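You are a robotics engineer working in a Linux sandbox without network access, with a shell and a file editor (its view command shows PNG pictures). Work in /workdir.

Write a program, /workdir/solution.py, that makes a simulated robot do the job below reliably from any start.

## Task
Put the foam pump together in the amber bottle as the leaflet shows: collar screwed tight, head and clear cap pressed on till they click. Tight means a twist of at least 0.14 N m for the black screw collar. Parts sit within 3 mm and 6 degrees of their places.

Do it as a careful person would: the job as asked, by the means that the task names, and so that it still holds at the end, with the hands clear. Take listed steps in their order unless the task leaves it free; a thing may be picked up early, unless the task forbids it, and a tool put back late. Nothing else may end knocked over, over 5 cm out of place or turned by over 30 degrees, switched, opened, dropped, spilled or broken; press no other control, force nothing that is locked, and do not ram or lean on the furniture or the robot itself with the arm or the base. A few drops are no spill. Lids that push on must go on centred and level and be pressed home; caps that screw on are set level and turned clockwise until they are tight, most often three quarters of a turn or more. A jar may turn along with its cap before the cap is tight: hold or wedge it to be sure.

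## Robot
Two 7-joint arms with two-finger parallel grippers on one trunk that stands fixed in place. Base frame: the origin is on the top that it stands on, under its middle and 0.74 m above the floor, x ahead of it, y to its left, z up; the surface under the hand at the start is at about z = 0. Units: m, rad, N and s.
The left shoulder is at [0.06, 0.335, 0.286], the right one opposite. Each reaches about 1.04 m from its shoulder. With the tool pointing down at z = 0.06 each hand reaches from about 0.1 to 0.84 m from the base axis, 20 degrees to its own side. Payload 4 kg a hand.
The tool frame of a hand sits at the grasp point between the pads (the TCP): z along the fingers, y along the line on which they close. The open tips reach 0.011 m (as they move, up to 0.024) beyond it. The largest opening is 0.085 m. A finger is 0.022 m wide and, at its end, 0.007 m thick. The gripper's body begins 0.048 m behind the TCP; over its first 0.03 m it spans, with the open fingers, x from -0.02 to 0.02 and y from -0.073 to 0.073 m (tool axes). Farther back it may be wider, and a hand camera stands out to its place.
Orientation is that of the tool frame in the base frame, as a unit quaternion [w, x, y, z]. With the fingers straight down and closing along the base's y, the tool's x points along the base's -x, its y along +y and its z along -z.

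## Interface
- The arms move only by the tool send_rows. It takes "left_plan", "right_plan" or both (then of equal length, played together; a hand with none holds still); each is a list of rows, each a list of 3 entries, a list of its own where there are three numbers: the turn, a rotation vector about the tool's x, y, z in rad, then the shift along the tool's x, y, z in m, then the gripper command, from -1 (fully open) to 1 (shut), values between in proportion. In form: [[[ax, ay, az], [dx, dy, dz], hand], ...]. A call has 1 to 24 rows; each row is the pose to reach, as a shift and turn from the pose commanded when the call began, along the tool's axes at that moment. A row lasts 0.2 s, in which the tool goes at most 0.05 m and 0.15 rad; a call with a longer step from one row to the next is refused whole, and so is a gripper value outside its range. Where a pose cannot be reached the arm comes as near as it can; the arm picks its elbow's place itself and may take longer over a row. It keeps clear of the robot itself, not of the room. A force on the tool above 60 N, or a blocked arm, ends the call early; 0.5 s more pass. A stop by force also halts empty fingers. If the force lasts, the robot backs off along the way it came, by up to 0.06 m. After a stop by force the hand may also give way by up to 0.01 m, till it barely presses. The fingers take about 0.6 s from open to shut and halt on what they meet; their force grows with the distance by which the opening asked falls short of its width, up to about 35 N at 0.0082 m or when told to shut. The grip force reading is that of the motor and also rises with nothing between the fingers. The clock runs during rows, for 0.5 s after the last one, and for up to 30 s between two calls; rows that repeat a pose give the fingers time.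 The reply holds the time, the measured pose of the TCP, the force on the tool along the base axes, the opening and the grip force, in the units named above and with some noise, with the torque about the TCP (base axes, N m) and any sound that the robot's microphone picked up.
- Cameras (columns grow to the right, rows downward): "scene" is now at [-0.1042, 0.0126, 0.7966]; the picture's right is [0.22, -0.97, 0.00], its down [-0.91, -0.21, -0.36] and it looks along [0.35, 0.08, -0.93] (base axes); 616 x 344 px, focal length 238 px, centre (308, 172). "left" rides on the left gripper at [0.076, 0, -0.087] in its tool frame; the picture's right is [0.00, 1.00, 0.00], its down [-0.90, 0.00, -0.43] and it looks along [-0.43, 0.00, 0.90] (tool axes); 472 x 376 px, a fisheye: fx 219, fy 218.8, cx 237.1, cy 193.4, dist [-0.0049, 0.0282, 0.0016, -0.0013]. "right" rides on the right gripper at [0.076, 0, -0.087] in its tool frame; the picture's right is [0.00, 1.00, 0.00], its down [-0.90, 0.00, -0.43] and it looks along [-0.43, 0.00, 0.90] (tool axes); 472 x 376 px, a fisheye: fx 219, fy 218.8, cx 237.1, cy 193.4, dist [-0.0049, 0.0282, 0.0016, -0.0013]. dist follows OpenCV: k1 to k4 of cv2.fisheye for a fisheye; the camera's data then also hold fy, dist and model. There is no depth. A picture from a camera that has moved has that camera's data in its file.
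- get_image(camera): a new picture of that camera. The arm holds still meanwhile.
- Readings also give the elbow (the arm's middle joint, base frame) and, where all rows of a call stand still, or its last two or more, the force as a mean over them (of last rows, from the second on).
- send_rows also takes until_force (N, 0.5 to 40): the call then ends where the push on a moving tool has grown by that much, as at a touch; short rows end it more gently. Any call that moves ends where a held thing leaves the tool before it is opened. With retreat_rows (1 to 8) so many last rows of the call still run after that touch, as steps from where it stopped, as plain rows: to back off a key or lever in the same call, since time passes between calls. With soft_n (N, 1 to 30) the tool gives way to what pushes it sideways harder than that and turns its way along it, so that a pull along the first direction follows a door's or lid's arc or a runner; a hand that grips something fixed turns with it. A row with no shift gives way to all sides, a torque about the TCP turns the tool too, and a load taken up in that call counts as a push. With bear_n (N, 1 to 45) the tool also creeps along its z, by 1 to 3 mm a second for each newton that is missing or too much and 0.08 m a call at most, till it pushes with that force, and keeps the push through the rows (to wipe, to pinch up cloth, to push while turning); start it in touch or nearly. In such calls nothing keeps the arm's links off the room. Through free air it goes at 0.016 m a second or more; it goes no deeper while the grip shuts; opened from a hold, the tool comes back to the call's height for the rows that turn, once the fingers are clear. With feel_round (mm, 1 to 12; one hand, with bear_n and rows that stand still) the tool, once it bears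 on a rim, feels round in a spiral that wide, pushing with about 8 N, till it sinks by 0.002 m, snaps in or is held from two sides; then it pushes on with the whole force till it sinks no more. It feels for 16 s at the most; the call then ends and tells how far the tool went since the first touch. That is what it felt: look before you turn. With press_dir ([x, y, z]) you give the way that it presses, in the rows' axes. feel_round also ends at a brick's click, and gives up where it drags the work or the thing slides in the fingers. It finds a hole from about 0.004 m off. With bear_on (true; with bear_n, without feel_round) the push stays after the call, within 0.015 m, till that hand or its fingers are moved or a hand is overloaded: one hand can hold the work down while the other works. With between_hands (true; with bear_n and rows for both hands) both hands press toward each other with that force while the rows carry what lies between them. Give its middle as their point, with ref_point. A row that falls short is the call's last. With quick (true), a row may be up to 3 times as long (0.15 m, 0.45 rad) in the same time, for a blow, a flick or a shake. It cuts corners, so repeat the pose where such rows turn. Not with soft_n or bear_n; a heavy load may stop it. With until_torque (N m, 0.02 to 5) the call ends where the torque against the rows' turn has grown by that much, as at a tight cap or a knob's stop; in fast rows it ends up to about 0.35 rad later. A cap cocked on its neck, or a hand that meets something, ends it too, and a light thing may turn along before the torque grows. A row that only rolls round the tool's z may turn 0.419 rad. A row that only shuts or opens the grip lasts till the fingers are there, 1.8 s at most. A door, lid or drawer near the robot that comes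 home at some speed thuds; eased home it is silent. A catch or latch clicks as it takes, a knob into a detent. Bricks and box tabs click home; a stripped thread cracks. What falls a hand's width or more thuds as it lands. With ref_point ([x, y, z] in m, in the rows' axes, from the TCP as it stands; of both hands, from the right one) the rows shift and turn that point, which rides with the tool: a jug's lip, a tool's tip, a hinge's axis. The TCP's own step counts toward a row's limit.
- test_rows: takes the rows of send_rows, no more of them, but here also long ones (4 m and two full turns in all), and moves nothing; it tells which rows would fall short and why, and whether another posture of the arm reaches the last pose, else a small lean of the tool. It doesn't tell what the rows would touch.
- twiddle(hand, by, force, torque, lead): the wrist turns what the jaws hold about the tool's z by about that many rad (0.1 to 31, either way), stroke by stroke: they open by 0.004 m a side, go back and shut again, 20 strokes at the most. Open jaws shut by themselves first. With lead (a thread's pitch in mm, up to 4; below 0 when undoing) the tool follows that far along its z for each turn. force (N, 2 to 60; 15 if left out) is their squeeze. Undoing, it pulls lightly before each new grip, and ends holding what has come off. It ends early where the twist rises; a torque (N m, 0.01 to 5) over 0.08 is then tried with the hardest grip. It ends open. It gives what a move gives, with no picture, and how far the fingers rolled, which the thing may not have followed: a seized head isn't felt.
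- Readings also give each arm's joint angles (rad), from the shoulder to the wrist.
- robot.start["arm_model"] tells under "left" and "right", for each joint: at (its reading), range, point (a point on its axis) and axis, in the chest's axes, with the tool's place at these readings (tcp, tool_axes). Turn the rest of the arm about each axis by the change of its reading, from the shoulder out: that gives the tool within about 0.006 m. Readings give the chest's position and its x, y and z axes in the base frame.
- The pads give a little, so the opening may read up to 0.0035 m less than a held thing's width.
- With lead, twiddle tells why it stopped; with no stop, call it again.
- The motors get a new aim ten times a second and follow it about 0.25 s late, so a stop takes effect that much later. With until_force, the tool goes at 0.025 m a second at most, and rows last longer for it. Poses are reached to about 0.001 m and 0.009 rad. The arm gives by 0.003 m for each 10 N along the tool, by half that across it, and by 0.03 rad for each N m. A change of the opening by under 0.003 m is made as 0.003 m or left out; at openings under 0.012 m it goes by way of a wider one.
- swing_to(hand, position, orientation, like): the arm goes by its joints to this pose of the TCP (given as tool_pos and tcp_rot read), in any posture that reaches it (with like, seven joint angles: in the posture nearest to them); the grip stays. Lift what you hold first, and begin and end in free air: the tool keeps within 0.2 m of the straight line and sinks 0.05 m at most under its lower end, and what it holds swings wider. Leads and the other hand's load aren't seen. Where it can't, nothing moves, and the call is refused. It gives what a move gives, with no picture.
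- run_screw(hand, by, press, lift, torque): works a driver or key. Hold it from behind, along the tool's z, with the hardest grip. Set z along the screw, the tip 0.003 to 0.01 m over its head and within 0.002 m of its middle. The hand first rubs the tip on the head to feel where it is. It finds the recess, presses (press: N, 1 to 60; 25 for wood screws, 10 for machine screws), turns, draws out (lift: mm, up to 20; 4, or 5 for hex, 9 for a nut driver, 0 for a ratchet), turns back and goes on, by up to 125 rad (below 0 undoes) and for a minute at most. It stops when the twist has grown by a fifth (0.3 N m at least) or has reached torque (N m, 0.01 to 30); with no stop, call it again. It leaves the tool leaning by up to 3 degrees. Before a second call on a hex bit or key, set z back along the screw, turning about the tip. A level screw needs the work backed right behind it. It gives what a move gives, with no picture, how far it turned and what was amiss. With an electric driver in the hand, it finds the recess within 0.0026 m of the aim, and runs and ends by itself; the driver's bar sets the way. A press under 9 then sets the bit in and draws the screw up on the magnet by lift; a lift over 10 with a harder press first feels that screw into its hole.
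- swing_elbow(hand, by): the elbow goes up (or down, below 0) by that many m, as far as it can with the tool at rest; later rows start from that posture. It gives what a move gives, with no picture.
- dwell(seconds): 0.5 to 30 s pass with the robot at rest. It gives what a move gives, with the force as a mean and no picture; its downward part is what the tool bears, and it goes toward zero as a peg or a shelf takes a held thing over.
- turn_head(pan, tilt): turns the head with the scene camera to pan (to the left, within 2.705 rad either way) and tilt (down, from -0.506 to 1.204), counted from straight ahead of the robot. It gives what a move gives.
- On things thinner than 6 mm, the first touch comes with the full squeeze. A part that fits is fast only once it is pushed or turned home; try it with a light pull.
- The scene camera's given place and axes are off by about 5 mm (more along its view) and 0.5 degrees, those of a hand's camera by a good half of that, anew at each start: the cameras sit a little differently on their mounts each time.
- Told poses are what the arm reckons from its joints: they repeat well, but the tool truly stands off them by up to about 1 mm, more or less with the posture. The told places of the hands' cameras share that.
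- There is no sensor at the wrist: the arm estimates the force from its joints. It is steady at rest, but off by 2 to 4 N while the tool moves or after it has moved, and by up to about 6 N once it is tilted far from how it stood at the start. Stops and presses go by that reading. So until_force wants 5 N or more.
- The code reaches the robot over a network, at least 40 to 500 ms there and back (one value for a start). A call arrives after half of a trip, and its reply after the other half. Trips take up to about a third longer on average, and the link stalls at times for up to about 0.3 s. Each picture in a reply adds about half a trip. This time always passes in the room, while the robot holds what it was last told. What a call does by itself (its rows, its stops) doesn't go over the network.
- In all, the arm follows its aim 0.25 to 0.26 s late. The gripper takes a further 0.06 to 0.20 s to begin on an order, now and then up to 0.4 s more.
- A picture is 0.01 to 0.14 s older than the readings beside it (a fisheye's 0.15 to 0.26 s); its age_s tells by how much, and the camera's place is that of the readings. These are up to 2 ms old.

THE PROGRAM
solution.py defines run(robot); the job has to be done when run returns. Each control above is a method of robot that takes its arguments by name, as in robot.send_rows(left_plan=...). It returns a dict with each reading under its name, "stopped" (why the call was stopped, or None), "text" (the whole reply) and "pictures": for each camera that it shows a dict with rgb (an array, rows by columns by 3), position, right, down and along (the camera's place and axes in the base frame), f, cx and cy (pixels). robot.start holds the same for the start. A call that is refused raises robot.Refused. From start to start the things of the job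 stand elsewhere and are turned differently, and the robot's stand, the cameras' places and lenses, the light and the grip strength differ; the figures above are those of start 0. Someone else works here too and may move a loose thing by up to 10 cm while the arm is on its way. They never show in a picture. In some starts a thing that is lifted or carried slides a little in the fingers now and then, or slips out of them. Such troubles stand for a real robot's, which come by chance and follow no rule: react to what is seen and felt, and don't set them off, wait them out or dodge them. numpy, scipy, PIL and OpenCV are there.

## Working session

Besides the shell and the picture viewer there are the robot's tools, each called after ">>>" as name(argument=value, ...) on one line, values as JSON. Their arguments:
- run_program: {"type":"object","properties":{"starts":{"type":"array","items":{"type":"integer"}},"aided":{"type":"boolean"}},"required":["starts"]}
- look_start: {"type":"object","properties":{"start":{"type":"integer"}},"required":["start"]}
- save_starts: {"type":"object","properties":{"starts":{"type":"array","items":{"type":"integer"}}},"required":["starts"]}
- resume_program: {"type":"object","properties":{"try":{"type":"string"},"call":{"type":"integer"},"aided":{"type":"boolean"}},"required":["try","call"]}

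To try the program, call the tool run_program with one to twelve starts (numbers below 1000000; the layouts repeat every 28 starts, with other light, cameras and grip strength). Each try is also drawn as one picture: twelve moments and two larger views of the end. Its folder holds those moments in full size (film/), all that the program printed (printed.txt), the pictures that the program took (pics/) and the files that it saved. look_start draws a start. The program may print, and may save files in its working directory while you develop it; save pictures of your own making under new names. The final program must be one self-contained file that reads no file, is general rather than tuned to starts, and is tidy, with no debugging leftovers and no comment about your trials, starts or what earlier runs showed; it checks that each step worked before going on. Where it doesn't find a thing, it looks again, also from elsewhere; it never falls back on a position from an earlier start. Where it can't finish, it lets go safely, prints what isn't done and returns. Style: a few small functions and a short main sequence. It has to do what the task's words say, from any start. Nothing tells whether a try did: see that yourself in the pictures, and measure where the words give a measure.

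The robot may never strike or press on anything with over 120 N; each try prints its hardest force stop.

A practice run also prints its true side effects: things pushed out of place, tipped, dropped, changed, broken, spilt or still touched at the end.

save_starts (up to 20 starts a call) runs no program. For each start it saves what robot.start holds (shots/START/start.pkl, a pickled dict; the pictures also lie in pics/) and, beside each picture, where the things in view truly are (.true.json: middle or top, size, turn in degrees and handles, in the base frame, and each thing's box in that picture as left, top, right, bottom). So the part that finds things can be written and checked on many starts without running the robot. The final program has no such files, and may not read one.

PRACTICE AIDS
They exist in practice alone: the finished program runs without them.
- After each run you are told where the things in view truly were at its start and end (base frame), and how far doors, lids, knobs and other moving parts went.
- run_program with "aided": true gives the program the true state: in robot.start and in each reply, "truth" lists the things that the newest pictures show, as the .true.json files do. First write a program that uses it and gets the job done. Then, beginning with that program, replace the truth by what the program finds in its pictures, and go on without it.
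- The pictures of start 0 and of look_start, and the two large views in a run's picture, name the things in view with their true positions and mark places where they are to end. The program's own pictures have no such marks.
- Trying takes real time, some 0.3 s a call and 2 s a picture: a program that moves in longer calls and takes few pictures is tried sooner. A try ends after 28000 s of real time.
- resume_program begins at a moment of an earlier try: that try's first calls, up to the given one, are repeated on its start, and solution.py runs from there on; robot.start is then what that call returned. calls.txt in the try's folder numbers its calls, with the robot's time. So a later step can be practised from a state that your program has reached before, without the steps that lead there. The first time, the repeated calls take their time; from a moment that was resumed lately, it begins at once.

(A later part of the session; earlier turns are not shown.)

```bash
cd /workdir && cat src/a_geom* src/b_arm* src/c_parts*
```

```text
"""Put the foam pump together in the amber bottle.

Every part is found in the pictures by fitting its shape, taken with a grasp that both its present
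place and the bottle allow, felt into its seat and checked there before the next one is fetched.
"""
import itertools
from contextlib import suppress
from dataclasses import dataclass, replace

import cv2
import numpy as np
from scipy.spatial.distance import cdist
from scipy.spatial.transform import Rotation

MM = 0.001
X, Y, Z = np.eye(3)
TOOL_DOWN = np.diag([-1.0, 1, -1, 1])
inv, norm = np.linalg.inv, np.linalg.norm
random = np.random.default_rng(0)


class Trouble(Exception):
    """A step did not go as planned."""


def require(condition, complaint):
    if not condition:
        raise Trouble(complaint)


# ---------------------------------------------------------------- poses and solids

def unit(v):
    return v / norm(v, axis=-1, keepdims=True)


def around(count):
    return np.arange(count) * 2 * np.pi / count


def heading(angle):
    return np.stack([np.cos(angle), np.sin(angle), 0 * angle], -1)


def pose(position=(0, 0, 0), axes=np.eye(3)):
    out = np.zeros(np.broadcast_shapes(np.shape(position)[:-1], np.shape(axes)[:-2]) + (4, 4))
    out[..., :3, :3], out[..., :3, 3], out[..., 3, 3] = axes, position, 1
    return out


def spin(axis, angle):
    cross, angle = np.cross(np.eye(3), axis), np.asarray(angle, float)[..., None, None]
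    return np.eye(3) + np.sin(angle) * cross + (1 - np.cos(angle)) * (cross @ cross)


def turn(axis, angle):
    return pose(axes=spin(axis, angle))


def lifted(frame, height):
    return pose(np.multiply.outer(height, Z)) @ frame


def carry(frame, points):
    """Points, or balls (x, y, z, radius), taken out of a frame or of a stack of frames."""
    xyz = points[:, :3] @ np.swapaxes(frame[..., :3, :3], -1, -2) + frame[..., None, :3, 3]
    return np.concatenate([xyz, np.broadcast_to(points[:, 3:], xyz.shape[:-1] + (points.shape[1] - 3,))], -1)


def rod(start, end, radius):
    along = np.subtract(end, start, dtype=float)
    side = unit(np.cross(along, X if abs(along[0]) < 0.9 * norm(along) else Y))
    axes = np.column_stack([np.cross(side, unit(along)), side, unit(along)])
    return pose(start + along / 2, axes), np.array([radius, np.inf, norm(along) / 2])


def block(frame, size):
    return frame, np.array(size) / 2


def lathed(*sections, at=(0, 0)):
    """Rods on one upright axis from (bottom, top, diameter) in millimetres."""
    return [rod(MM * np.r_[at, low], MM * np.r_[at, high], MM * width / 2) for low, high, width in sections]


def moved(frame, solids):
    return [(frame @ own, half) for own, half in solids]


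def distance(points, solids):
    """Signed distance from each point to the nearest of the solids."""
    flat, best = np.ascontiguousarray(points.reshape(-1, 3).T), np.ones(points.shape[:-1]).ravel()
    for frame, half in solids:
        x, y, z = np.abs(frame[:3, :3].T @ flat - (frame[:3, 3] @ frame[:3, :3])[:, None])
        x, y, z = (np.sqrt(x * x + y * y) - half[0], -1.0, z - half[2]) if np.isinf(half[1]) else (x - half[0], y - half[1], z - half[2])
        outside = np.sqrt(np.maximum(x, 0) ** 2 + np.maximum(y, 0) ** 2 + np.maximum(z, 0) ** 2)
        best = np.minimum(best, np.where(outside > 0, outside, np.maximum(np.maximum(x, y), z)))
    return best.reshape(points.shape[:-1])


def first_hit(origin, rays, solids):
    """How far each ray runs before it meets one of the solids."""
    best = np.full(len(rays), 9.0)
    for frame, half in solids:
        start, way = (origin - frame[:3, 3]) @ frame[:3, :3], rays @ frame[:3, :3] + 1e-9
        middle, spread = -start / way, np.abs(half / way)
        if np.isinf(half[1]):
            across = (way[:, :2] ** 2).sum(1, keepdims=True)
            middle[:, :2] = -way[:, :2] @ start[:2, None] / across
            square = middle[:, :1] ** 2 - (start[:2] @ start[:2] - half[0] ** 2) / across
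            spread[:, :2] = np.sign(square) * np.sqrt(np.abs(square))
        near, far = (middle - spread).max(1), (middle + spread).min(1)
        best = np.where((near < far) & (near > 0), np.minimum(best, near), best)
    return best


def gap(balls, solids):
    return (distance(balls[..., :3], solids) - balls[..., 3]).min(-1)


def apart(balls, others):
    a, b = balls[..., :3], others[..., :3]
    square = (a * a).sum(-1)[..., None] + (b * b).sum(-1)[..., None, :] - 2 * a @ np.swapaxes(b, -1, -2)
    return (np.sqrt(np.abs(square)) - balls[..., 3:] - others[..., None, :, 3]).min((-1, -2))


def nearby(solids, point, reach):
    return [solid for solid in solids if distance(point, [solid]) < reach]


def balls_of(solids):
    """A chain of balls along each rod, wide enough to cover it."""
    chains = [carry(frame, np.array([[0, 0, z, half[0]] for z in np.linspace(-half[2], half[2], 2 + int(half[2] / 0.01))]))
              for frame, half in solids]
    return np.vstack(chains + [np.zeros((0, 4))])


# ---------------------------------------------------------------- the robot

OPEN = 0.085
CAMERA_PLACE = np.array([0.076, 0, -0.087])
JOINT_WEIGHTS = np.array([1, 1.3, 1, 1, 0.7, 0.8, 0.3])
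TABLE = [block(pose([0, 0, -0.5]), [4, 4, 1])]
MAST = [rod([0, 0, 0], [0, 0, 0.09], 0.052), block(pose([-0.018, 0, 0.095]), [0.182, 0.056, 0.022]),
        rod([-0.02, 0, 0.1], [-0.16, 0, 0.75], 0.028), rod([-0.12, 0, 0.66], [-0.12, 0, 0.95], 0.13)]
ARM_BASES = [rod([0.06, y, 0], [0.06, y, 0.24], 0.05) for y in (-0.335, 0.335)]


def tip_reach(width):
    """How far the finger tips stand beyond the tool point at this opening."""
    return np.sqrt(0.057 ** 2 - (width / 2 - 0.005) ** 2) - 0.0325


def hand_balls(width):
    tip, face, share = tip_reach(width), width / 2, width / OPEN
    root, knuckle = np.array([face + 0.021, tip - 0.052]), np.array([0.051 + 0.012 * share, -0.068 - 0.02 * share])
    side = [(x, face + 0.007, tip - z, 0.007) for x in (-0.005, 0.005) for z in (0.012, 0.022, 0.032)]
    side += [(x, face + 0.0035, tip - 0.0035, 0.004) for x in (-0.008, 0.008)]
    side += [(x, face + 0.012, tip - 0.045, 0.012) for x in (-0.006, 0.006)]
    side += [(x, *(root + s * (knuckle - root)), 0.013) for x in (-0.007, 0.007) for s in (0, 0.5, 1)]
    side += [(x, face / 2 + 0.013, -0.042 - 0.012 * share, 0.011) for x in (-0.008, 0.008)]
    side += [(0, 0.02, -0.069, 0.021), (0, 0.012, -0.098, 0.032), (0.058, 0.026, -0.158, 0.027)]
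    body = [(0, 0, -z, 0.041) for z in (0.12, 0.16, 0.2)] + [(0.082, 0, -0.103, 0.022), (-0.042, 0, -0.107, 0.025)]
    return np.vstack([side, np.multiply(side, [1, -1, 1, 1]), body])


def fingers(width):
    """The finger ends as blocks."""
    return [block(pose([0, side * (width + thick) / 2, tip_reach(width) - back - 0.0185]), [0.022, thick, 0.037])
            for side in (-1, 1) for thick, back in ((0.007, 0), (0.014, 0.006))]


def hand_points(width):
    """The hand's balls together with the sharp borders of its pads."""
    tip, face = tip_reach(width), width / 2
    pad = [(x, face + y, tip, 0) for x in np.linspace(-0.011, 0.011, 5) for y in (0, 0.007)]
    pad += [(x, face, tip - z, 0) for x in (-0.011, 0.011) for z in np.linspace(0.004, 0.028, 7)]
    return np.vstack([hand_balls(width), pad, np.multiply(pad, [1, -1, 1, 1])])


class Chain:
    """Kinematics of one arm, for many postures at once."""

    def __init__(self, start, side):
        model = start["arm_model"][side]
        frame, self.points, self.axes = pose(start["chest position"]), [], []
        for point, axis, angle in zip(np.array(model["point"]), unit(np.array(model["axis"])), model["at"]):
            self.points.append(carry(frame, point[None])[0])
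            self.axes.append(frame[:3, :3] @ axis)
            frame = frame @ pose(point) @ turn(axis, -angle) @ pose(-point)
        self.tool = frame @ pose(model["tcp"], Rotation.from_matrix(np.transpose(model["tool_axes"])).as_matrix())
        self.low, self.high = np.transpose(model["range"])

    def forward(self, q):
        """Tool poses, joint places and joint axes."""
        axes, origin, joints, pivots = np.eye(3)[None], np.zeros((len(q), 3)), [], []
        for point, axis, angle in zip(self.points, self.axes, q.T):
            joints.append(axes @ point + origin)
            axes = axes @ spin(axis, angle)
            pivots.append(axes @ axis)
            origin = joints[-1] - axes @ point
        return pose(origin, axes) @ self.tool, np.stack(joints, 1), np.stack(pivots, 1)

    def follow(self, q, target):
        """Bring each posture to the tool pose; also tell which of them get there."""
        for _ in range(5):
            tool, joints, pivots = self.forward(q)
            twist = Rotation.from_matrix(target[:3, :3] @ np.swapaxes(tool[:, :3, :3], 1, 2)).as_rotvec()
            miss = np.hstack([target[:3, 3] - tool[:, :3, 3], 0.3 * twist])
            if np.abs(miss).max() < 1e-4:
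                break
            rates = np.concatenate([np.cross(pivots, tool[:, None, :3, 3] - joints), 0.3 * pivots], 2)
            step = rates @ np.linalg.solve(np.swapaxes(rates, 1, 2) @ rates + 1e-5 * np.eye(6), miss[..., None])
            q = q + np.clip(step[..., 0], -0.4, 0.4)
        return q, norm(miss, axis=1) < 5e-4

    def slack(self, q):
        return np.minimum(q - self.low, self.high - q).min(-1)

    def within(self, q):
        return np.clip(q, self.low + 0.2, self.high - 0.2)

    def postures(self, target):
        """Postures that put the tool at the pose, with the elbow swung out in steps."""
        shoulder = self.points[1]
        upper, fore, hand = np.diff([shoulder[2], self.points[3][2], self.points[5][2], self.tool[2, 3]])
        wrist = target[:3, 3] - hand * target[:3, 2] - shoulder
        cosine = (wrist @ wrist - upper ** 2 - fore ** 2) / (2 * upper * fore)
        if not -0.86 < cosine < 0.99:
            return np.zeros((0, 7))
        bend, line = np.arccos(cosine), unit(wrist)
        lean = np.arctan2(fore * np.sin(bend), upper + fore * cosine)
        hinge = spin(line, np.linspace(-1.35, 1.35, 13)) @ unit(np.cross(Z, line))
        along = np.cos(lean) * line + np.sin(lean) * np.cross(line, hinge)
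        first = np.stack([np.cross(hinge, along), hinge, along], 2)
        last = np.swapaxes(first @ spin(Y, bend), 1, 2) @ target[:3, :3] @ self.tool[:3, :3].T
        ends = [(e, e * [1, -1, 1] + [np.pi, 0, np.pi]) for e in map(euler_angles, (first, last))]
        q = np.vstack([np.column_stack([a, np.full(len(a), bend), b]) for a, b in itertools.product(*ends)])
        q, there = self.follow(q * np.sign(np.sum(self.axes, 1)), target)
        q = (q + np.pi) % (2 * np.pi) - np.pi
        return q[there & (self.slack(q) > 0.12)]


def euler_angles(axes):
    """Turns about z, y and z that give these axes."""
    return np.column_stack([np.arctan2(axes[:, 1, 2], axes[:, 0, 2]), np.arccos(np.clip(axes[:, 2, 2], -1, 1)),
                            np.arctan2(axes[:, 2, 1], -axes[:, 2, 0])])


def link_balls(tool, joints):
    """Balls along the upper arm (the first ten, from the shoulder on), the forearm and the wrist."""
    links = [(joints[:, 1], joints[:, 3], np.linspace(0, 1, 10)), (joints[:, 3], joints[:, 5], np.linspace(0.14, 1, 7)),
             (joints[:, 5], tool[:, :3, 3], (0.12, 0.24))]
    centres = np.stack([a + s * (b - a) for a, b, steps in links for s in steps], 1)
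    radii = MM * np.array([60, 52, 49, 48, 48, 48, 48, 50, 54, 60, 51, 47, 44, 43, 44, 48, 51, 47, 43])
    return np.dstack([centres, np.broadcast_to(radii, centres.shape[:2])])


def route(chain, start, goal, clearance, margin, rounds=60):
    """Postures to pass between two postures, from two random trees that grow until they meet."""
    ends = np.array([start, goal])
    room = clearance(ends) - 0.002

    def free_share(a, b, count):
        q = np.linspace(a, b, count + 1)[1:].reshape(-1, 7)
        need = np.minimum(margin, (room + 0.03 * norm(q[:, None, :6] - ends[:, :6], axis=2)).min(1))
        return np.cumprod((clearance(q) >= need).reshape(count, -1), 0).mean(0)

    def joined(a, b):
        return all(free_share(a, b, 1 + int(np.abs(b - a).max() / step))[0] == 1 for step in (0.3, 0.04))

    trees, tried = [[[start]], [[goal]]], np.zeros((1, 1))
    for _ in range(rounds):
        tips = [np.array([path[-1] for path in tree]) for tree in trees]
        tried = np.pad(tried, [(0, len(own) - size) for own, size in zip(tips, tried.shape)])
        spans = cdist(*(own * JOINT_WEIGHTS for own in tips)) + tried
        for i, j in zip(*np.unravel_index(np.argsort(spans, None)[:6], spans.shape)):
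            tried[i] += 0.1
            tried[:, j] += 0.1
            if joined(tips[0][i], tips[1][j]):
                path, short = trees[0][i] + trees[1][j][::-1], [0]
                while short[-1] < len(path) - 1:
                    short.append(next(k for k in range(len(path) - 1, 0, -1) if k == short[-1] + 1 or joined(path[short[-1]], path[k])))
                return [path[k] for k in short[1:]]
        for tree, own, others in zip(trees, tips, tips[::-1]):
            aims = np.vstack([random.choice(own, 12), random.choice(others, 12)]) + 0.8 * random.standard_normal((24, 7))
            nearest = cdist(aims * JOINT_WEIGHTS, own * JOINT_WEIGHTS).argmin(1)
            steps = 0.7 * unit(chain.within(aims) - own[nearest])
            shares = free_share(own[nearest], chain.within(own[nearest] + steps), 10)
            tree += [tree[i] + [own[i] + share * (chain.within(own[i] + step) - own[i])]
                     for i, step, share in zip(nearest, steps, shares) if share > 0.25]
    return None


class Arm:
    """One arm: its readings, the pose it was last told and its basic moves."""

    def __init__(self, robot, side):
        self.robot, self.side, self.chain = robot, side, Chain(robot.start, side)
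        self.part, self.grasp, self.opening, self.clicks = None, None, OPEN, 0
        self.read(robot.start)

    def read(self, reply, aim=None):
        self.q = np.array(reply[self.side + "_joint angles"])
        axes = Rotation.from_quat(np.roll(reply[self.side + "_tcp_rot"], -1)).as_matrix()
        self.tool = pose(reply[self.side + "_tool_pos"], axes)
        self.width, self.force = reply[self.side + "_grip_width"], np.array(reply[self.side + "_contact_force"])
        self.aim = self.tool if aim is None else aim
        self.reply, self.clicks = reply, self.clicks + ("snap" in str(reply.get("heard")))

    def holding(self):
        return self.width > self.opening + max(0.0003, self.grasp.band.squeeze - 0.0018)

    def balls(self, loaded=True):
        tool, joints, _ = self.chain.forward(self.q[None])
        return np.vstack([link_balls(tool, joints)[0], carry(self.tool, self.hand(loaded))])

    def hand(self, loaded=True):
        load = moved(inv(self.grasp.tool), self.part.solids) if self.part and loaded else []
        return np.vstack([hand_balls(self.width), balls_of(load)])

    def clearance(self, q, solids, other, hand):
        """Least distance in each posture to the things and to the robot itself; a sagging elbow counts as lack of room."""
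        tool, joints, _ = self.chain.forward(q)
        links, hands = link_balls(tool, joints), carry(tool, hand)
        outer = np.concatenate([links[:, 10:], hands], 1)
        line = unit(joints[:, 5] - joints[:, 1])
        upright = (unit(np.cross(line, joints[:, 3] - joints[:, 1])) * unit(np.cross(line, Z))).sum(1)
        robot = [gap(links[:, 2:], MAST), gap(outer, ARM_BASES), apart(outer[:, 5:], links[:, :4]) - 0.02,
                 apart(np.concatenate([links, hands], 1), other) - 0.005]
        return np.min([np.min(robot, 0) - 0.012, gap(links[:, 2:], solids), gap(hands, solids + MAST),
                       0.3 * (upright - 0.15), 0.7 - tool[:, 2, 3]], 0)

    def swing(self, q, halvings=3):
        """Go by the joints, in halves where the tool would stray far from the straight line; tell whether that worked."""
        tools = self.chain.forward(np.linspace(self.q, q, 15))[0]
        line = tools[:, :3, 3]
        if norm(line - np.linspace(line[0], line[-1], 15), axis=1).max() < 0.1 and line[:, 2].min() > line[[0, -1], 2].min() - 0.03:
            quaternion = np.roll(Rotation.from_matrix(tools[-1, :3, :3]).as_quat(), 1)
            with suppress(self.robot.Refused):
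                reply = self.robot.swing_to(hand=self.side, position=line[-1].tolist(), orientation=quaternion.tolist(), like=q.tolist())
                self.read(reply, None if reply["stopped"] else tools[-1])
                require(not reply["stopped"], f"the {self.side} arm was stopped: {reply['stopped']}")
                return np.abs(self.q - q).max() < 0.15
        return halvings > 0 and self.swing((self.q + q) / 2, halvings - 1) and self.swing(q, halvings - 1)

    def move(self, target, step=0.02, touch=None):
        """Go straight to a pose; with touch, only until the push has grown by so much. Tell whether it got there."""
        start, change = self.aim, inv(self.aim) @ target
        twist, way = Rotation.from_matrix(change[:3, :3]).as_rotvec(), change[:3, 3]
        count = int(np.clip(max(norm(way) / step, norm(twist) / 0.1) + 1, 1, 24))
        grip = float(np.clip(1 - 2 * self.opening / OPEN, -1, 1))
        rows = [[(twist * s).tolist(), (way * s).tolist(), grip] for s in np.arange(1, count + 1) / count]
        reply = self.robot.send_rows(**{self.side + "_plan": rows}, **({"until_force": touch} if touch else {}))
        self.read(reply, target)
        if reply["stopped"]:
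            share = np.clip((inv(start) @ self.tool)[:3, 3] @ way / (way @ way + 1e-12), 0, 1)
            self.aim = start @ pose(share * way, Rotation.from_rotvec(share * twist).as_matrix())
        if norm(self.aim[:3, 3] - self.tool[:3, 3]) > 0.0035 + norm(self.force) / 1500:
            self.aim = self.tool
        return self.aim is target

    def grip(self, opening):
        self.opening = float(np.clip(opening, 0, OPEN))
        self.move(self.aim)


# ---------------------------------------------------------------- the things of the job

@dataclass(frozen=True)
class Band:
    """A stretch of a part's axis that may be gripped, and the width there; a ring's wall lies off the axis."""
    low: float
    high: float
    width: float
    off: float = 0.0

    @property
    def squeeze(self):
        return 0.0017 if self.off else 0.003      # the finger inside a ring would wedge in a harder grip


@dataclass(eq=False)
class Thing:
    """Shape and handling data; a thing's frame is at its foot, with z up as it sits in the bottle."""
    name: str
    colour: str
    solids: list
    holes: list = ()          # mouths of its bores, which show as edges
    bands: tuple = ()
    seat: float = 0.0         # height of its foot when it rests in its place
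    proud: float = 0.0        # how far above its seat it stands before it is screwed or pressed home
    drop: float = 0.0         # how far above its seat it may be let go
    rest: float = 90.0        # tilt of its axis in degrees when it lies on its side

    def __post_init__(self):
        sizes = [np.where(np.isinf(half), half[0], half) for _, half in self.solids]
        self.height, self.size = top_of(self.solids), np.max(sizes)
        self.middle = np.average([frame[:3, 3] for frame, _ in self.solids], 0, np.prod(sizes, 1))
        self.skin = np.vstack([carry(frame, skin_of(half)) for frame, half in self.solids])


def skin_of(half):
    """Points all over a rod's side, or a block's corners."""
    if np.isfinite(half[1]):
        return np.array(list(itertools.product((-1, 1), repeat=3))) * half
    return np.vstack([heading(around(16)) * half[0] + z * Z for z in np.linspace(-half[2], half[2], 2 + int(half[2] / 0.005))])


def top_of(solids):
    return max(frame[2, 3] + half[2] for frame, half in solids if frame[2, 2] > 0.5)


def bands(*rows):
    return tuple(Band(*MM * np.array(row)) for row in rows)


def mouths(*rows, at=(0, 0)):
    return lathed(*[(height - 0.01, height + 0.01, width) for height, width in rows], at=at)


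SPOUT = block(pose([0.0095, 0, 0.0243]), [0.018, 0.01, 0.008])
BOTTLE = Thing("amber bottle", "amber", lathed((0, 85, 55.5), (96.5, 113, 40)), [], bands((15, 80, 56)))
SEAL = Thing("neck seal", "red", lathed((0, 6, 34), (6, 9, 40)), mouths((9, 28.5)), bands((7, 10, 10, 14.6)), 0.107, drop=0.002)
BARREL = Thing("pump barrel", "white", lathed((0, 54, 5.5), (54, 80.5, 16), (80.5, 118, 28), (106, 109.3, 39)), mouths((118, 23)),
               bands((106, 109.5, 39), (109.5, 118, 28.5), (88, 106, 28)), 0.010, drop=0.012, rest=81)
SPRING = Thing("pump spring", "glitter", lathed((0, 52, 10)), [], bands((20, 52, 10)), 0.066, drop=0.022)
PISTON = Thing("teal piston", "teal", lathed((0, 13, 22), (13, 52, 12.8)), mouths((52, 10.5)), bands((14, 52, 13.5)), 0.108, rest=96)
COLLAR = Thing("black screw collar", "black", lathed((0, 27.5, 47.3), (27.5, 32, 43), (32, 37, 22)), mouths((37, 14.3)), bands((4, 27, 46.7)), 0.101, proud=0.0065)
GAUZE = Thing("yellow gauze insert", "yellow", lathed((0, 20, 9)), mouths((0, 6.2), (20, 6.2)), bands((0, 20, 9)), 0.150, drop=0.003)
HEAD = Thing("white pump head", "white", lathed((0, 14, 20.7), (14, 30, 24)) + [SPOUT], mouths((0, 15)), bands((14, 30, 24), (0, 14, 20.5)), 0.146, proud=0.005)
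CAP = Thing("clear dust cap", "clear", lathed((0, 53, 47)), [], bands((20, 53, 47)), 0.1295, proud=0.001)
SHOULDER = lathed((85, 96.5, 50))
PARTS = [SEAL, BARREL, SPRING, PISTON, COLLAR, GAUZE, HEAD, CAP]

STATIONS = {SEAL: (-105, -40, 21), SPRING: (-35, -40, 9), GAUZE: (35, -40, 21), HEAD: (105, -40, 9),
            PISTON: (-105, 40, 9), COLLAR: (-35, 40, 9), CAP: (35, 40, 9), BARREL: (105, 40, 13)}
PEGS = {SEAL: [(9, 21, 32), (21, 26.5, 25)], SPRING: [(9, 27, 22)], GAUZE: [(9, 27, 19.5)], HEAD: [(9, 18, 11.5)],
        PISTON: [(9, 17, 8)], COLLAR: [(9, 17, 25)], CAP: [(9, 16, 35.5)], BARREL: [(9, 93, 32)]}
BOARD = Thing("pump drying board", "wood", [block(pose([0, 0, 0.0045]), [0.28, 0.15, 0.009])]
              + [solid for part, peg in PEGS.items() for solid in lathed(*peg, at=STATIONS[part][:2])])
LEAFLET = Thing("leaflet", "paper", [block(pose([0, -0.095, 0]) @ turn(X, -0.51) @ pose([0, 0.001, 0.152]), [0.421, 0.002, 0.304])])
EASEL = LEAFLET.solids + [block(pose([0, 0.03, 0.06]), [0.42, 0.13, 0.12]), block(pose([0, 0.04, 0.1]), [0.42, 0.075, 0.2])]
TOP = Thing("table", "table", [block(pose([0, 0, -0.02]), [0.8, 1.22, 0.04])])
PADS = Thing("open finger pads", "mixed", [block(pose([0, side * y, -0.008]), [0.0217, thick, 0.037])
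                                           for side in (-1, 1) for y, thick in ((0.04325, 0.0015), (0.0465, 0.005))])

# Ranges of red over green, blue over green and brightness, as logarithms and counted from the table's.
COLOURS = {"table": [(-0.02, 0.02), (-0.03, 0.03), (-0.6, 0.4)], "wood": [(0.13, 0.21), (-0.35, -0.17), (-0.6, 0.35)],
           "paper": [(0.06, 0.13), (-0.1, -0.03), (0.05, 0.7)], "white": [(0.055, 0.1), (-0.08, -0.02), (-0.3, 0.7)],
           "amber": [(0.27, 0.6), (-0.6, -0.05), (-1.2, -0.2)], "red": [(0.5, 1.2), (-0.5, -0.1), (-0.8, 0.4)],
           "teal": [(-1.0, -0.15), (-0.2, 0.1), (-1.3, 0.2)], "black": [(-0.05, 0.2), (-0.2, 0.1), (-3, -0.7)],
           "yellow": [(0.12, 0.45), (-1.5, -0.42), (-1.0, 0.6)], "clear": [(-0.07, -0.025), (0.045, 0.12), (-0.6, 0.5)]}


def lowest(part, axes):
    """Height of a part's lowest point over its frame's origin when it is turned like that."""
    ups = [(axes @ frame[:3, 2:], half) for frame, half in part.solids]
    return np.min([up[..., 2, 1] - np.abs(up[..., 2, 0]) * half[2] - np.sqrt(np.abs(1 - up[..., 2, 0] ** 2)) * half[0] for up, half in ups], 0)


def lying(part):
    """A part's pose when it rests on its side at the origin with its top toward x."""
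    frame = turn(Y, np.radians(part.rest))
    return pose(-frame[:3, 2] * part.height / 2 * [1, 1, 0] - lowest(part, (frame @ turn(Z, np.pi / 2))[:3, :3]) * Z) @ frame
```

```bash
cd /workdir && cat src/d_vision* src/e_plan*
```

```text
# ---------------------------------------------------------------- seeing

BLURS = (3.0, 1.2, 0.0)


def blurred(image, sigma):
    return cv2.GaussianBlur(np.float32(image), (0, 0), sigma) if sigma else np.float32(image)


def sample(image, pixels):
    return cv2.remap(image, pixels, None, cv2.INTER_LINEAR)


def edge_maps(rgb):
    """Edges as (cos, sin) of twice their direction, strong and faint ones alike, at each of the blurs."""
    smooth = blurred(rgb, 0.7)
    dx, dy = cv2.Scharr(smooth, -1, 1, 0), cv2.Scharr(smooth, -1, 0, 1)
    power = (dx * dx + dy * dy).sum(2)
    scale = cv2.dilate(power, np.ones((5, 5))) + 5 * np.median(power[power > 0])
    edges = np.dstack([(dx * dx - dy * dy).sum(2), 2 * (dx * dy).sum(2)]) / scale[..., None]
    return {blur: blurred(edges, blur) * np.float32(np.hypot(1, blur)) for blur in BLURS}


class View:
    """One picture with its camera, its colours as against the table's, its edges and how far the robot lets it see."""

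    def __init__(self, picture, balls, error=np.eye(4)):
        axes = Rotation.from_matrix(np.column_stack([picture[key] for key in ("right", "down", "along")])).as_matrix()
        self.frame, self.lens = pose(picture["position"], axes) @ error, picture.get("dist")
        self.focal, self.centre = np.array([picture["f"], picture.get("fy", picture["f"])]), np.array([picture["cx"], picture["cy"]]) - 0.5
        tone = np.log(np.float32(picture["rgb"]) + 12)
        self.edges, self.glitter = edge_maps(picture["rgb"]), np.clip(cv2.cornerMinEigenVal(tone.mean(2), 5) / 0.015, 0, 1)
        flat = (np.dstack(np.meshgrid(np.arange(0, tone.shape[1], 2), np.arange(0, tone.shape[0], 2))) + 0.01 - self.centre) / self.focal
        angles = np.linspace(0, 1.5, 300)
        angle = np.interp(norm(flat, axis=-1, keepdims=True), self.bent(angles), angles)
        self.rays = np.dstack([unit(flat) * np.sin(angle), np.cos(angle)])
        self.free = np.where(angle[..., 0] < 1.02, np.float32(9), 0)
        for ball in carry(inv(self.frame), balls):
            along, square = self.rays @ ball[:3], ball[:3] @ ball[:3] - ball[3] ** 2
            hit = along > np.sqrt(square) if square > 0 else along > 9
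            self.free[hit] = np.minimum(self.free[hit], along[hit] - ball[3] / 2)
        red, green, blue = cv2.split(blurred(tone, 0.7))
        hues = np.dstack([red - green, blue - green, (red + green + blue) / 3])
        ground = np.stack(np.meshgrid(np.arange(0, 0.5, 0.01), np.arange(-0.5, 0.5, 0.01), [0]), -1).reshape(-1, 3)
        ground = ground[self.sees(ground, self.free)]
        tints = sample(blurred(hues, 2), self.pixels(ground)[None])[0] if len(ground) else hues[0]
        self.hues = hues - np.median(tints[np.argsort(tints[:, 0] - tints[:, 1] - 0.05 * tints[:, 2])[:1 + len(tints) // 3]], 0)

    @property
    def eye(self):
        return self.frame[:3, 3]

    def within(self, frame):
        """This view with its camera counted from another frame."""
        self.frame = inv(frame) @ self.frame
        return self

    def bent(self, angle):
        return np.tan(np.minimum(angle, 1.5)) if self.lens is None else angle * np.polyval([*self.lens[::-1], 1], angle * angle)

    def pixels(self, points, frame=np.eye(4)):
        """Where the points of a frame, or of a stack of frames, fall in the picture."""
        local = carry(inv(self.frame) @ frame, points)
        across = np.hypot(local[..., 0], local[..., 1]) + 1e-9
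        return np.float32(local[..., :2] * (self.bent(np.arctan2(across, local[..., 2])) / across)[..., None] * self.focal + self.centre)

    def depth(self, solids):
        """How far each ray runs free, at half the picture's size."""
        depth = self.free.copy()
        for frame, half in moved(inv(self.frame), solids):
            middle, size = frame[:3, 3], norm(np.where(np.isinf(half), 0, half))
            near = self.rays @ middle > np.sqrt(middle @ middle - size ** 2) if norm(middle) > size else depth > 0
            depth[near] = np.minimum(depth[near], first_hit(np.zeros(3), self.rays[near], [(frame, half)]))
        return depth

    def sees(self, points, depth):
        column, row = np.int32(np.clip(self.pixels(points) / 2 + 1.5, 0, np.add(depth.shape[::-1], 1))).T
        return np.pad(depth, 1)[row, column] > norm(points - self.eye, axis=1) - 0.008

    def share(self, colour):
        """How much each pixel looks like a colour, from 0 to 1."""
        if colour not in COLOURS:
            return self.glitter if colour == "glitter" else np.full_like(self.glitter, 0.4)
        low, high = np.float32(COLOURS[colour]).T
        return np.exp(-np.square((self.hues - np.clip(self.hues, low, high)) / np.float32([0.02, 0.04, 0.15])).sum(2))


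def edges_of(frame, half, eye, step):
    """Points along the rims and flanks of a rod or the edges of a block: place, tangent times length, inward direction."""
    spaced = [np.linspace(-1, 1, 2 * int(min(size, 1) / step) + 5)[1::2, None] for size in 2 * half]
    if np.isinf(half[1]):
        radial, local = heading(around(int(6.3 * half[0] / step) + 8)), (eye - frame[:3, 3]) @ frame[:3, :3]
        lines = [(half[0] * radial + end * half[2] * Z, 2 * np.pi * half[0] * np.cross(Z, radial)) for end in (-1, 1)]
        swing = np.arccos(min(1, half[0] / norm(local[:2])))
        lines += [(half[0] * heading(np.arctan2(local[1], local[0]) + side * swing) + spaced[2] * half[2] * Z, 2 * half[2] * Z) for side in (-1, 1)]
    else:
        lines = [(np.roll([0, *corner], k) * half + spaced[k] * np.roll(X, k) * half, 2 * np.roll(X, k) * half)
                 for k in range(3) for corner in itertools.product((-1, 1), repeat=2)]
    points, tangents = np.vstack([line for line, _ in lines]), np.vstack([0 * line + way / len(line) for line, way in lines])
    return carry(frame, points), tangents @ frame[:3, :3].T, -points @ frame[:3, :3].T


class Match:
    """Rates poses of one thing by how well its outline meets the edges and colours of one view."""

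    def __init__(self, thing, view, others, close=[]):
        """The other solids hide it roughly; close ones, which it may stand in, hide it exactly."""
        self.thing, self.view, self.others, self.close = thing, view, others, close
        self.depth = cv2.erode(view.depth(others), np.ones((3, 3)))
        share = view.share(thing.colour)
        if thing is CAP:      # it tints the table blue and makes wood look like the table
            covered = cv2.resize(np.float32(view.depth(others) < view.depth(TABLE)), share.shape[::-1])
            share = np.maximum(share, covered * view.share("table"))
        self.shares = {blur: blurred(share, blur) for blur in BLURS}

    def against(self, ground):
        """The depths of only those rays that end on the ground."""
        bare = cv2.erode(np.uint8(self.view.depth(ground) < np.minimum(self.view.depth(self.others) + 0.001, 1.5)), np.ones((5, 5)))
        return self.depth * bare

    def outline(self, place, blur):
        """What is seen of the outline: points just inside and outside it, lengths in pixels, and where the thing's colour ends."""
        thing, eye = self.thing, carry(inv(place), self.view.eye[None])[0]
        pixel = norm(eye) / self.view.focal[0]
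        step = max((2 + 1.5 * blur) * pixel, max(half[np.isfinite(half)].max() for _, half in thing.solids) / 25)
        pieces = [edges_of(frame, half, eye, step) for frame, half in [*thing.solids, *thing.holes]]
        points, tangents, inward = map(np.vstack, zip(*pieces))
        solid = np.arange(len(points)) < sum(len(piece[0]) for piece in pieces[:len(thing.solids)])
        span = norm(points - eye, axis=1)
        rays = (points - eye) / span[:, None]
        seen = first_hit(eye, rays, thing.solids + moved(inv(place), self.close)) > span - 0.0015
        seen &= self.view.sees(carry(place, points), self.depth)
        normals = np.cross(tangents, rays) + 1e-12
        lengths = norm(normals, axis=1) / span * self.view.focal[0] * np.where(solid, 1, 0.5)
        normals = unit(normals) * (np.sign((normals * inward).sum(1)) * span * (1.5 + blur / 2) / self.view.focal[0])[:, None]
        sides = np.array([points + normals, points - normals])[:, seen]
        inner, outer = (self.coloured(eye, unit(side - eye)) for side in sides)
        return np.vstack(np.where((outer > inner)[:, None], sides[::-1], sides)), lengths[seen], inner != outer

    def coloured(self, eye, rays):
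        """Which rays meet the thing where it has its colour: the gauze has pale ends."""
        span = first_hit(eye, rays, self.thing.solids)
        return (span < 8) & (norm((eye + span[:, None] * rays)[:, :2], axis=1) >= 0.98 * GAUZE.solids[0][1][0] * (self.thing is GAUZE))

    def rate(self, outline, places, blur):
        points, lengths, border = outline
        if not len(points):
            return np.zeros(len(places))
        inner, outer = np.split(self.view.pixels(points, places), 2, 1)
        dx, dy = np.moveaxis(inner - outer, -1, 0)
        cos, sin = np.moveaxis(sample(self.view.edges[blur], (inner + outer) / 2), -1, 0)
        edge = np.clip((cos * (dx * dx - dy * dy) + 2 * sin * dx * dy) / (dx * dx + dy * dy + 1e-9), -0.3, 1)
        colour = sample(self.shares[blur], inner) - 0.5 * sample(self.shares[blur], outer) - 0.25
        edgy, tinted = {SPRING: (0, 1), GAUZE: (0.5, 1)}.get(self.thing, (1, 1 if blur else 0.2))
        return (edgy * (edge - 0.15) + tinted * colour * border) @ lengths


def climb(rate, spread, rounds=6, count=90):
    """The best-rated vector near zero, by drawing tries and narrowing in on the better ones; also what spread is left."""
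    mean, shape = 0 * spread, np.diag(spread)
    for _ in range(rounds):
        draws = random.standard_normal((count // 2, len(shape))) @ shape
        draws = np.vstack([draws, -draws])
        best = draws[np.argsort(-rate(mean + draws))[:count // 9]]
        mean, shape = mean + best.mean(0), np.linalg.qr(np.vstack([0.45 * shape, 0.85 * best / np.sqrt(len(best))]), "r")
    return mean


def nudge(change, pivot=np.zeros(3)):
    """Rigid moves from shifts and turns about a point."""
    return pose(pivot + change[..., :3], Rotation.from_rotvec(change[..., 3:]).as_matrix()) @ pose(-pivot)


@dataclass
class Find:
    place: np.ndarray
    score: float              # grows with the length of outline that the pictures bear out
    length: float             # of the outline that should be seen, in pixels
    misses: list = ()         # how far beside this place each view shows it

    @property
    def quality(self):
        return self.score / (self.length + 20)


def fit(matches, place, spread, ground=[], blurs=BLURS, rounds=6):
    """Refine a pose that may be off by the given shifts and turns; with ground, the thing tends to come to rest on it."""
    thing = matches[0].thing
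    for stage, blur in enumerate(blurs):
        outlines, middle = [match.outline(place, blur) for match in matches], carry(place, thing.middle[None])[0]
        length, support = sum(outline[1].sum() for outline in outlines), nearby(ground, middle, 2 * thing.size + 0.04) * (thing in PARTS)

        def likeness(places):
            return sum(match.rate(outline, places, blur) for match, outline in zip(matches, outlines))

        def sunk(places):
            return np.maximum(0, -distance(carry(places, thing.skin), support).min(1)) if support else np.zeros(1)

        def rate(changes):
            places = nudge(changes, middle) @ place
            return likeness(places) - bool(support) * length * 30 / (1 + blur) * (changes[:, 2] + 3 * sunk(places))
        place = nudge(climb(rate, np.multiply(spread, 0.4 ** stage), rounds), middle) @ place
    return Find(place, (likeness(place[None]) - 100 * length * np.maximum(0, sunk(place[None]) - 0.004))[0], length)


def triangulate(matches, place, doubt):
    """Shift a pose toward the lines of sight on which the views show the thing, as far as the doubt along each axis allows."""
    weight, pull, sights = np.diag(1 / np.square(doubt)), np.zeros(3), []
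    for match in matches:
        find, ray = fit([match], place, [0.0015] * 3 + [0] * 3, blurs=BLURS[1:]), unit(middle_of(match.thing, place) - match.view.eye)
        across, shift = (np.eye(3) - np.outer(ray, ray)) * (find.quality > 0.1), (find.place - place)[:3, 3]
        trust = across * min(1, find.score / 40) / 0.0007 ** 2
        weight, pull, sights = weight + trust, pull + trust @ shift, sights + [(find.score, find.length, across, shift)]
    move, (scores, lengths, _, _) = np.linalg.solve(weight, pull), zip(*sights)
    return Find(pose(move) @ place, sum(scores), sum(lengths), [across @ (shift - move) for *_, across, shift in sights])


def line_up(views, find):
    """Take out each camera's own small error, so that all views show a find just where it is."""
    for view, miss in zip(views, find.misses):
        view.within(pose(miss))


def seeds(matches, centre, radius, ground):
    """Spots over which the views agree on the thing's colour against the bare ground."""
    thing = matches[0].thing
    steps = np.arange(-radius, radius, max(thing.size / 15, 0.003))
    spots = np.stack(np.meshgrid(centre[0] + steps, centre[1] + steps, [0]), -1).reshape(-1, 3)
    votes, depths = np.zeros(len(spots)), [match.against(ground) if thing in PARTS else match.depth for match in matches]
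    for height in (0.05, 0.06) if thing is CAP else (0.01, 0.02, 0.03) if thing in PARTS else [np.clip(thing.middle[2], 0, 0.05)]:
        points = spots + height * Z
        seen = [match.view.sees(points, depth) for match, depth in zip(matches, depths)]
        shares = [sample(match.shares[BLURS[1]], match.view.pixels(points).reshape(len(steps), -1, 2)).ravel() for match in matches]
        votes = np.maximum(votes, np.multiply(seen, shares).sum(0) / (np.sum(seen, 0) + 1))
    allowed = (distance(spots, ground) < 0.002) & (norm((spots - centre)[:, :2], axis=1) < radius)
    votes = allowed * blurred((votes * allowed).reshape(len(steps), -1), 0.5 * thing.size / (steps[1] - steps[0])).ravel()
    least = 0.25 * votes.max()
    while votes.max() > least:
        spot = spots[votes.argmax()]
        votes[norm(spots - spot, axis=1) < (max(1.7 * thing.size, 0.02) if thing in PARTS else thing.size)] = 0
        yield spot


def stances(thing, tumbled):
    """The ways a thing may stand or lie with its middle over the origin."""
    if thing not in PARTS:
        ways = turn(Z, around(1 if thing.name == BOTTLE.name else 24))
    else:
        rolls = [turn(Z, roll) for roll in ((-1.2, 1.2) if thing is HEAD else (0,))]
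        ways = [flip @ turn(Z, yaw) for flip in (np.eye(4), turn(X, np.pi))[:1 + tumbled] for yaw in around(8 if thing is HEAD else 1)]
        ways += [turn(Z, yaw) @ turn(Y, 0.28) for yaw in around(8) if thing in (SEAL, COLLAR, CAP)]
        ways += [turn(Z, yaw) @ lying(thing) @ roll for yaw in around(16) for roll in rolls if tumbled]
    return [pose(-carry(way, thing.middle[None])[0] * [1, 1, 0]) @ way for way in ways]


def settled(thing, place, ground):
    """The pose raised or lowered till the thing touches the table or the board."""
    skin = carry(place, thing.skin)
    floor = np.where(distance(skin * [1, 1, 0] + 0.005 * Z, ground) < 0, 0.009, 0)
    return lifted(place, np.max(floor - skin[:, 2])) if thing in PARTS else place


def rested(thing, place, ground):
    """A found pose put right: upright where it nearly is, and on the ground where it nearly touches it."""
    if abs(place[2, 2]) > 0.99:
        place = nudge(np.r_[0, 0, 0, np.cross(place[:3, 2], Z) * np.sign(place[2, 2])], middle_of(thing, place)) @ place
    return settled(thing, place, ground) if abs(settled(thing, place, ground) - place).max() < 0.004 else place


def middle_of(thing, place):
    return carry(place, thing.middle[None])[0]


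def freedom(thing, shift, angle):
    """How a thing at rest may be off: parts in any way, the others only along the table."""
    return [shift, shift, 0.4 * shift, angle, angle, angle] if thing in PARTS else [shift, shift, 0, 0, 0, angle * (thing.name != BOTTLE.name)]


def best_finds(finds, count):
    return sorted(finds, key=lambda find: -find.score)[:count]


def search(matches, centre, radius, ground, tumbled=True, count=5, blurs=BLURS):
    """The best find of a thing on the ground within a circle."""
    thing, rough = matches[0].thing, []
    reach, coarse = max(0.3 * thing.size, 0.005), BLURS[thing in PARTS]
    for spot in itertools.islice(seeds(matches, centre, radius, ground), count):
        near = sorted(matches, key=lambda match: norm(match.view.eye - spot) - match.view.sees(spot[None] + 0.02 * Z, match.depth)[0])[:3]
        rough += [fit(near, settled(thing, pose(spot) @ stance, ground), [reach, reach, 0, 0, 0, 0.12], blurs=(coarse, blurs[-1]), rounds=3)
                  for stance in stances(thing, tumbled)]
    finds = best_finds([fit(matches, settled(thing, find.place, ground), freedom(thing, 0.6 * reach, 0.1), ground, (coarse, *blurs[1:]))
                        for find in best_finds(rough, 8)], 2) or [Find(np.eye(4), 0, 0)]
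    if thing is HEAD:
        finds = best_finds([fit(matches, finds[0].place @ turn(Z, roll), freedom(thing, MM, 0.05), ground, BLURS[1:], 2) for roll in around(24)], 2)
    return best_finds([fit(matches, find.place, freedom(thing, 0.3 * reach, 0.05), ground, blurs[1:]) for find in finds], 1)[0]

# ---------------------------------------------------------------- planning grasps

@dataclass
class Grasp:
    tool: np.ndarray          # the tool's pose in the part's frame
    band: Band
    opening: float
    cost: float


def holds(band, tilt):
    """Tool poses at this tilt from a part's axis that hold the band, and what each lacks of a perfect hold."""
    heights = [band.low + 0.0102] if band.off else np.arange(band.low - 0.006, band.high + 0.008, 0.002)
    backs = np.arange(0, 0.011, 0.002) * np.sign(np.sin(tilt)) if abs(np.sin(tilt)) > 0.1 else [0]
    tools = pose([(-back, band.off, height) for back in backs for height in heights])
    tools = tools @ turn(Y, -tilt) @ TOOL_DOWN @ pose([0, 0, 0.01 - tip_reach(band.width)])
    x, _, z = np.moveaxis(carry(inv(tools), np.outer(np.linspace(band.low, band.high, 15), Z)), -1, 0)
    behind = tip_reach(band.width) - z
    inside = np.min([0.011 - np.abs(x), behind, 0.037 - behind], 0)
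    depth, length = inside.max(-1), (inside > 0).mean(-1) * (band.high - band.low)
    lack = 2 * np.maximum(0, 1 - depth / 0.008) + np.maximum(0, 1 - length / 0.014) + np.maximum(0, 3 - length / 0.002)
    good = (depth > 0.0025) & (length > min(0.005, 0.8 * (band.high - band.low)))
    return tools[good], lack[good]


def release_height(part, width, tools, below, room=1.5 * MM):
    """How far above its seat the part has to be let go for the fingers to clear what is below."""
    hand = np.vstack([hand_points(width), hand_points(width + 0.008)])
    heights = np.r_[np.arange(0, part.drop + MM / 2, MM), np.inf]
    clear = [gap(carry(lifted(tools, part.seat + h), hand), below) > room - 2.5 * MM * (part is SEAL) for h in heights[:-1]]
    return heights[np.argmax(clear + [np.full(np.shape(clear[0]), True)], 0)]


def approach(tool):
    return pose(0.05 * unit(Z - tool[..., :3, 2])) @ tool


def best_grasp(part, band, place, options, costs, solids):
    """The cheapest of some like tool poses, if any fits, counting also how narrowly the hand gets there."""
    own = [] if band.off else moved(place, part.solids)
    wider = [(frame, half) for frame, half in own if half[0] > band.width / 2 + MM or np.isfinite(half[1])]
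    tools, least = place @ options, (0.5 if band.off else 1.2) * MM
    shut = gap(carry(tools, hand_points(band.width)), solids + wider)
    order = np.argsort(costs + 100 * np.maximum(0, 0.005 - shut) + 100 * (shut < least))[:4]
    order, found = order[shut[order] > least], []
    for play in ((0.005,) if band.off else (0.009, 0.006, 0.004)) if len(order) else ():
        opening = band.width + 2 * play
        way = np.linspace(tools[order], approach(tools[order]), 5)
        room = np.minimum(gap(carry(way, hand_points(opening)), solids + own).min(0), shut[order])
        total = costs[order] + 100 * np.maximum(0, 0.005 - room) + 20 * np.maximum(0, 0.012 - room) + 40 * (0.009 - play)
        found += [Grasp(options[i], band, opening, cost) for i, cost, fits in zip(order, total, room > least) if fits]
        if room[0] > 0.005:
            break
    return sorted(found, key=lambda grasp: grasp.cost)[:1]


def grasps(part, place, solids, below=None):
    """Grasps of a part where it lies, cheapest first; with below, only such as can also put it into the bottle."""
    solids = nearby(solids + MAST + ARM_BASES, place[:3, 3], 0.3)
    kinds, found, drops = [], [], {}
    for band in part.bands:
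        for tilt in [0] if band.off else np.radians(np.arange(-165, 181, 15)):
            tools, lack = holds(band, tilt)
            azimuths = around(12) if band.off else np.arctan2(place[2, 1], place[2, 0]) + around(24)
            for azimuth in azimuths if len(tools) else []:
                up = (place @ turn(Z, azimuth) @ tools[0])[2, :3]
                if up[2] < 0.01 and abs(up[1]) < 0.4:
                    awkward = 0.8 * (1 + up[2]) + 0.25 * abs(tilt) + 1.5 * max(0, -up[0]) + 2 * abs(up[1])
                    kinds.append((band, tilt, turn(Z, azimuth) @ tools, lack + awkward))
    for band, tilt, options, costs in sorted(kinds, key=lambda kind: kind[3].min()):
        found.sort(key=lambda grasp: -grasp.cost)
        while found and found[-1].cost < costs.min() + 0.3:
            yield found.pop()
        if (band, tilt) not in drops:
            drops[band, tilt] = 0 if below is None else release_height(part, band.width, options, below)
        costs = costs + 30 * drops[band, tilt]
        if costs.min() < np.inf:
            found += best_grasp(part, band, place, options[costs < np.inf], costs[costs < np.inf], solids)
    yield from sorted(found, key=lambda grasp: grasp.cost)
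```

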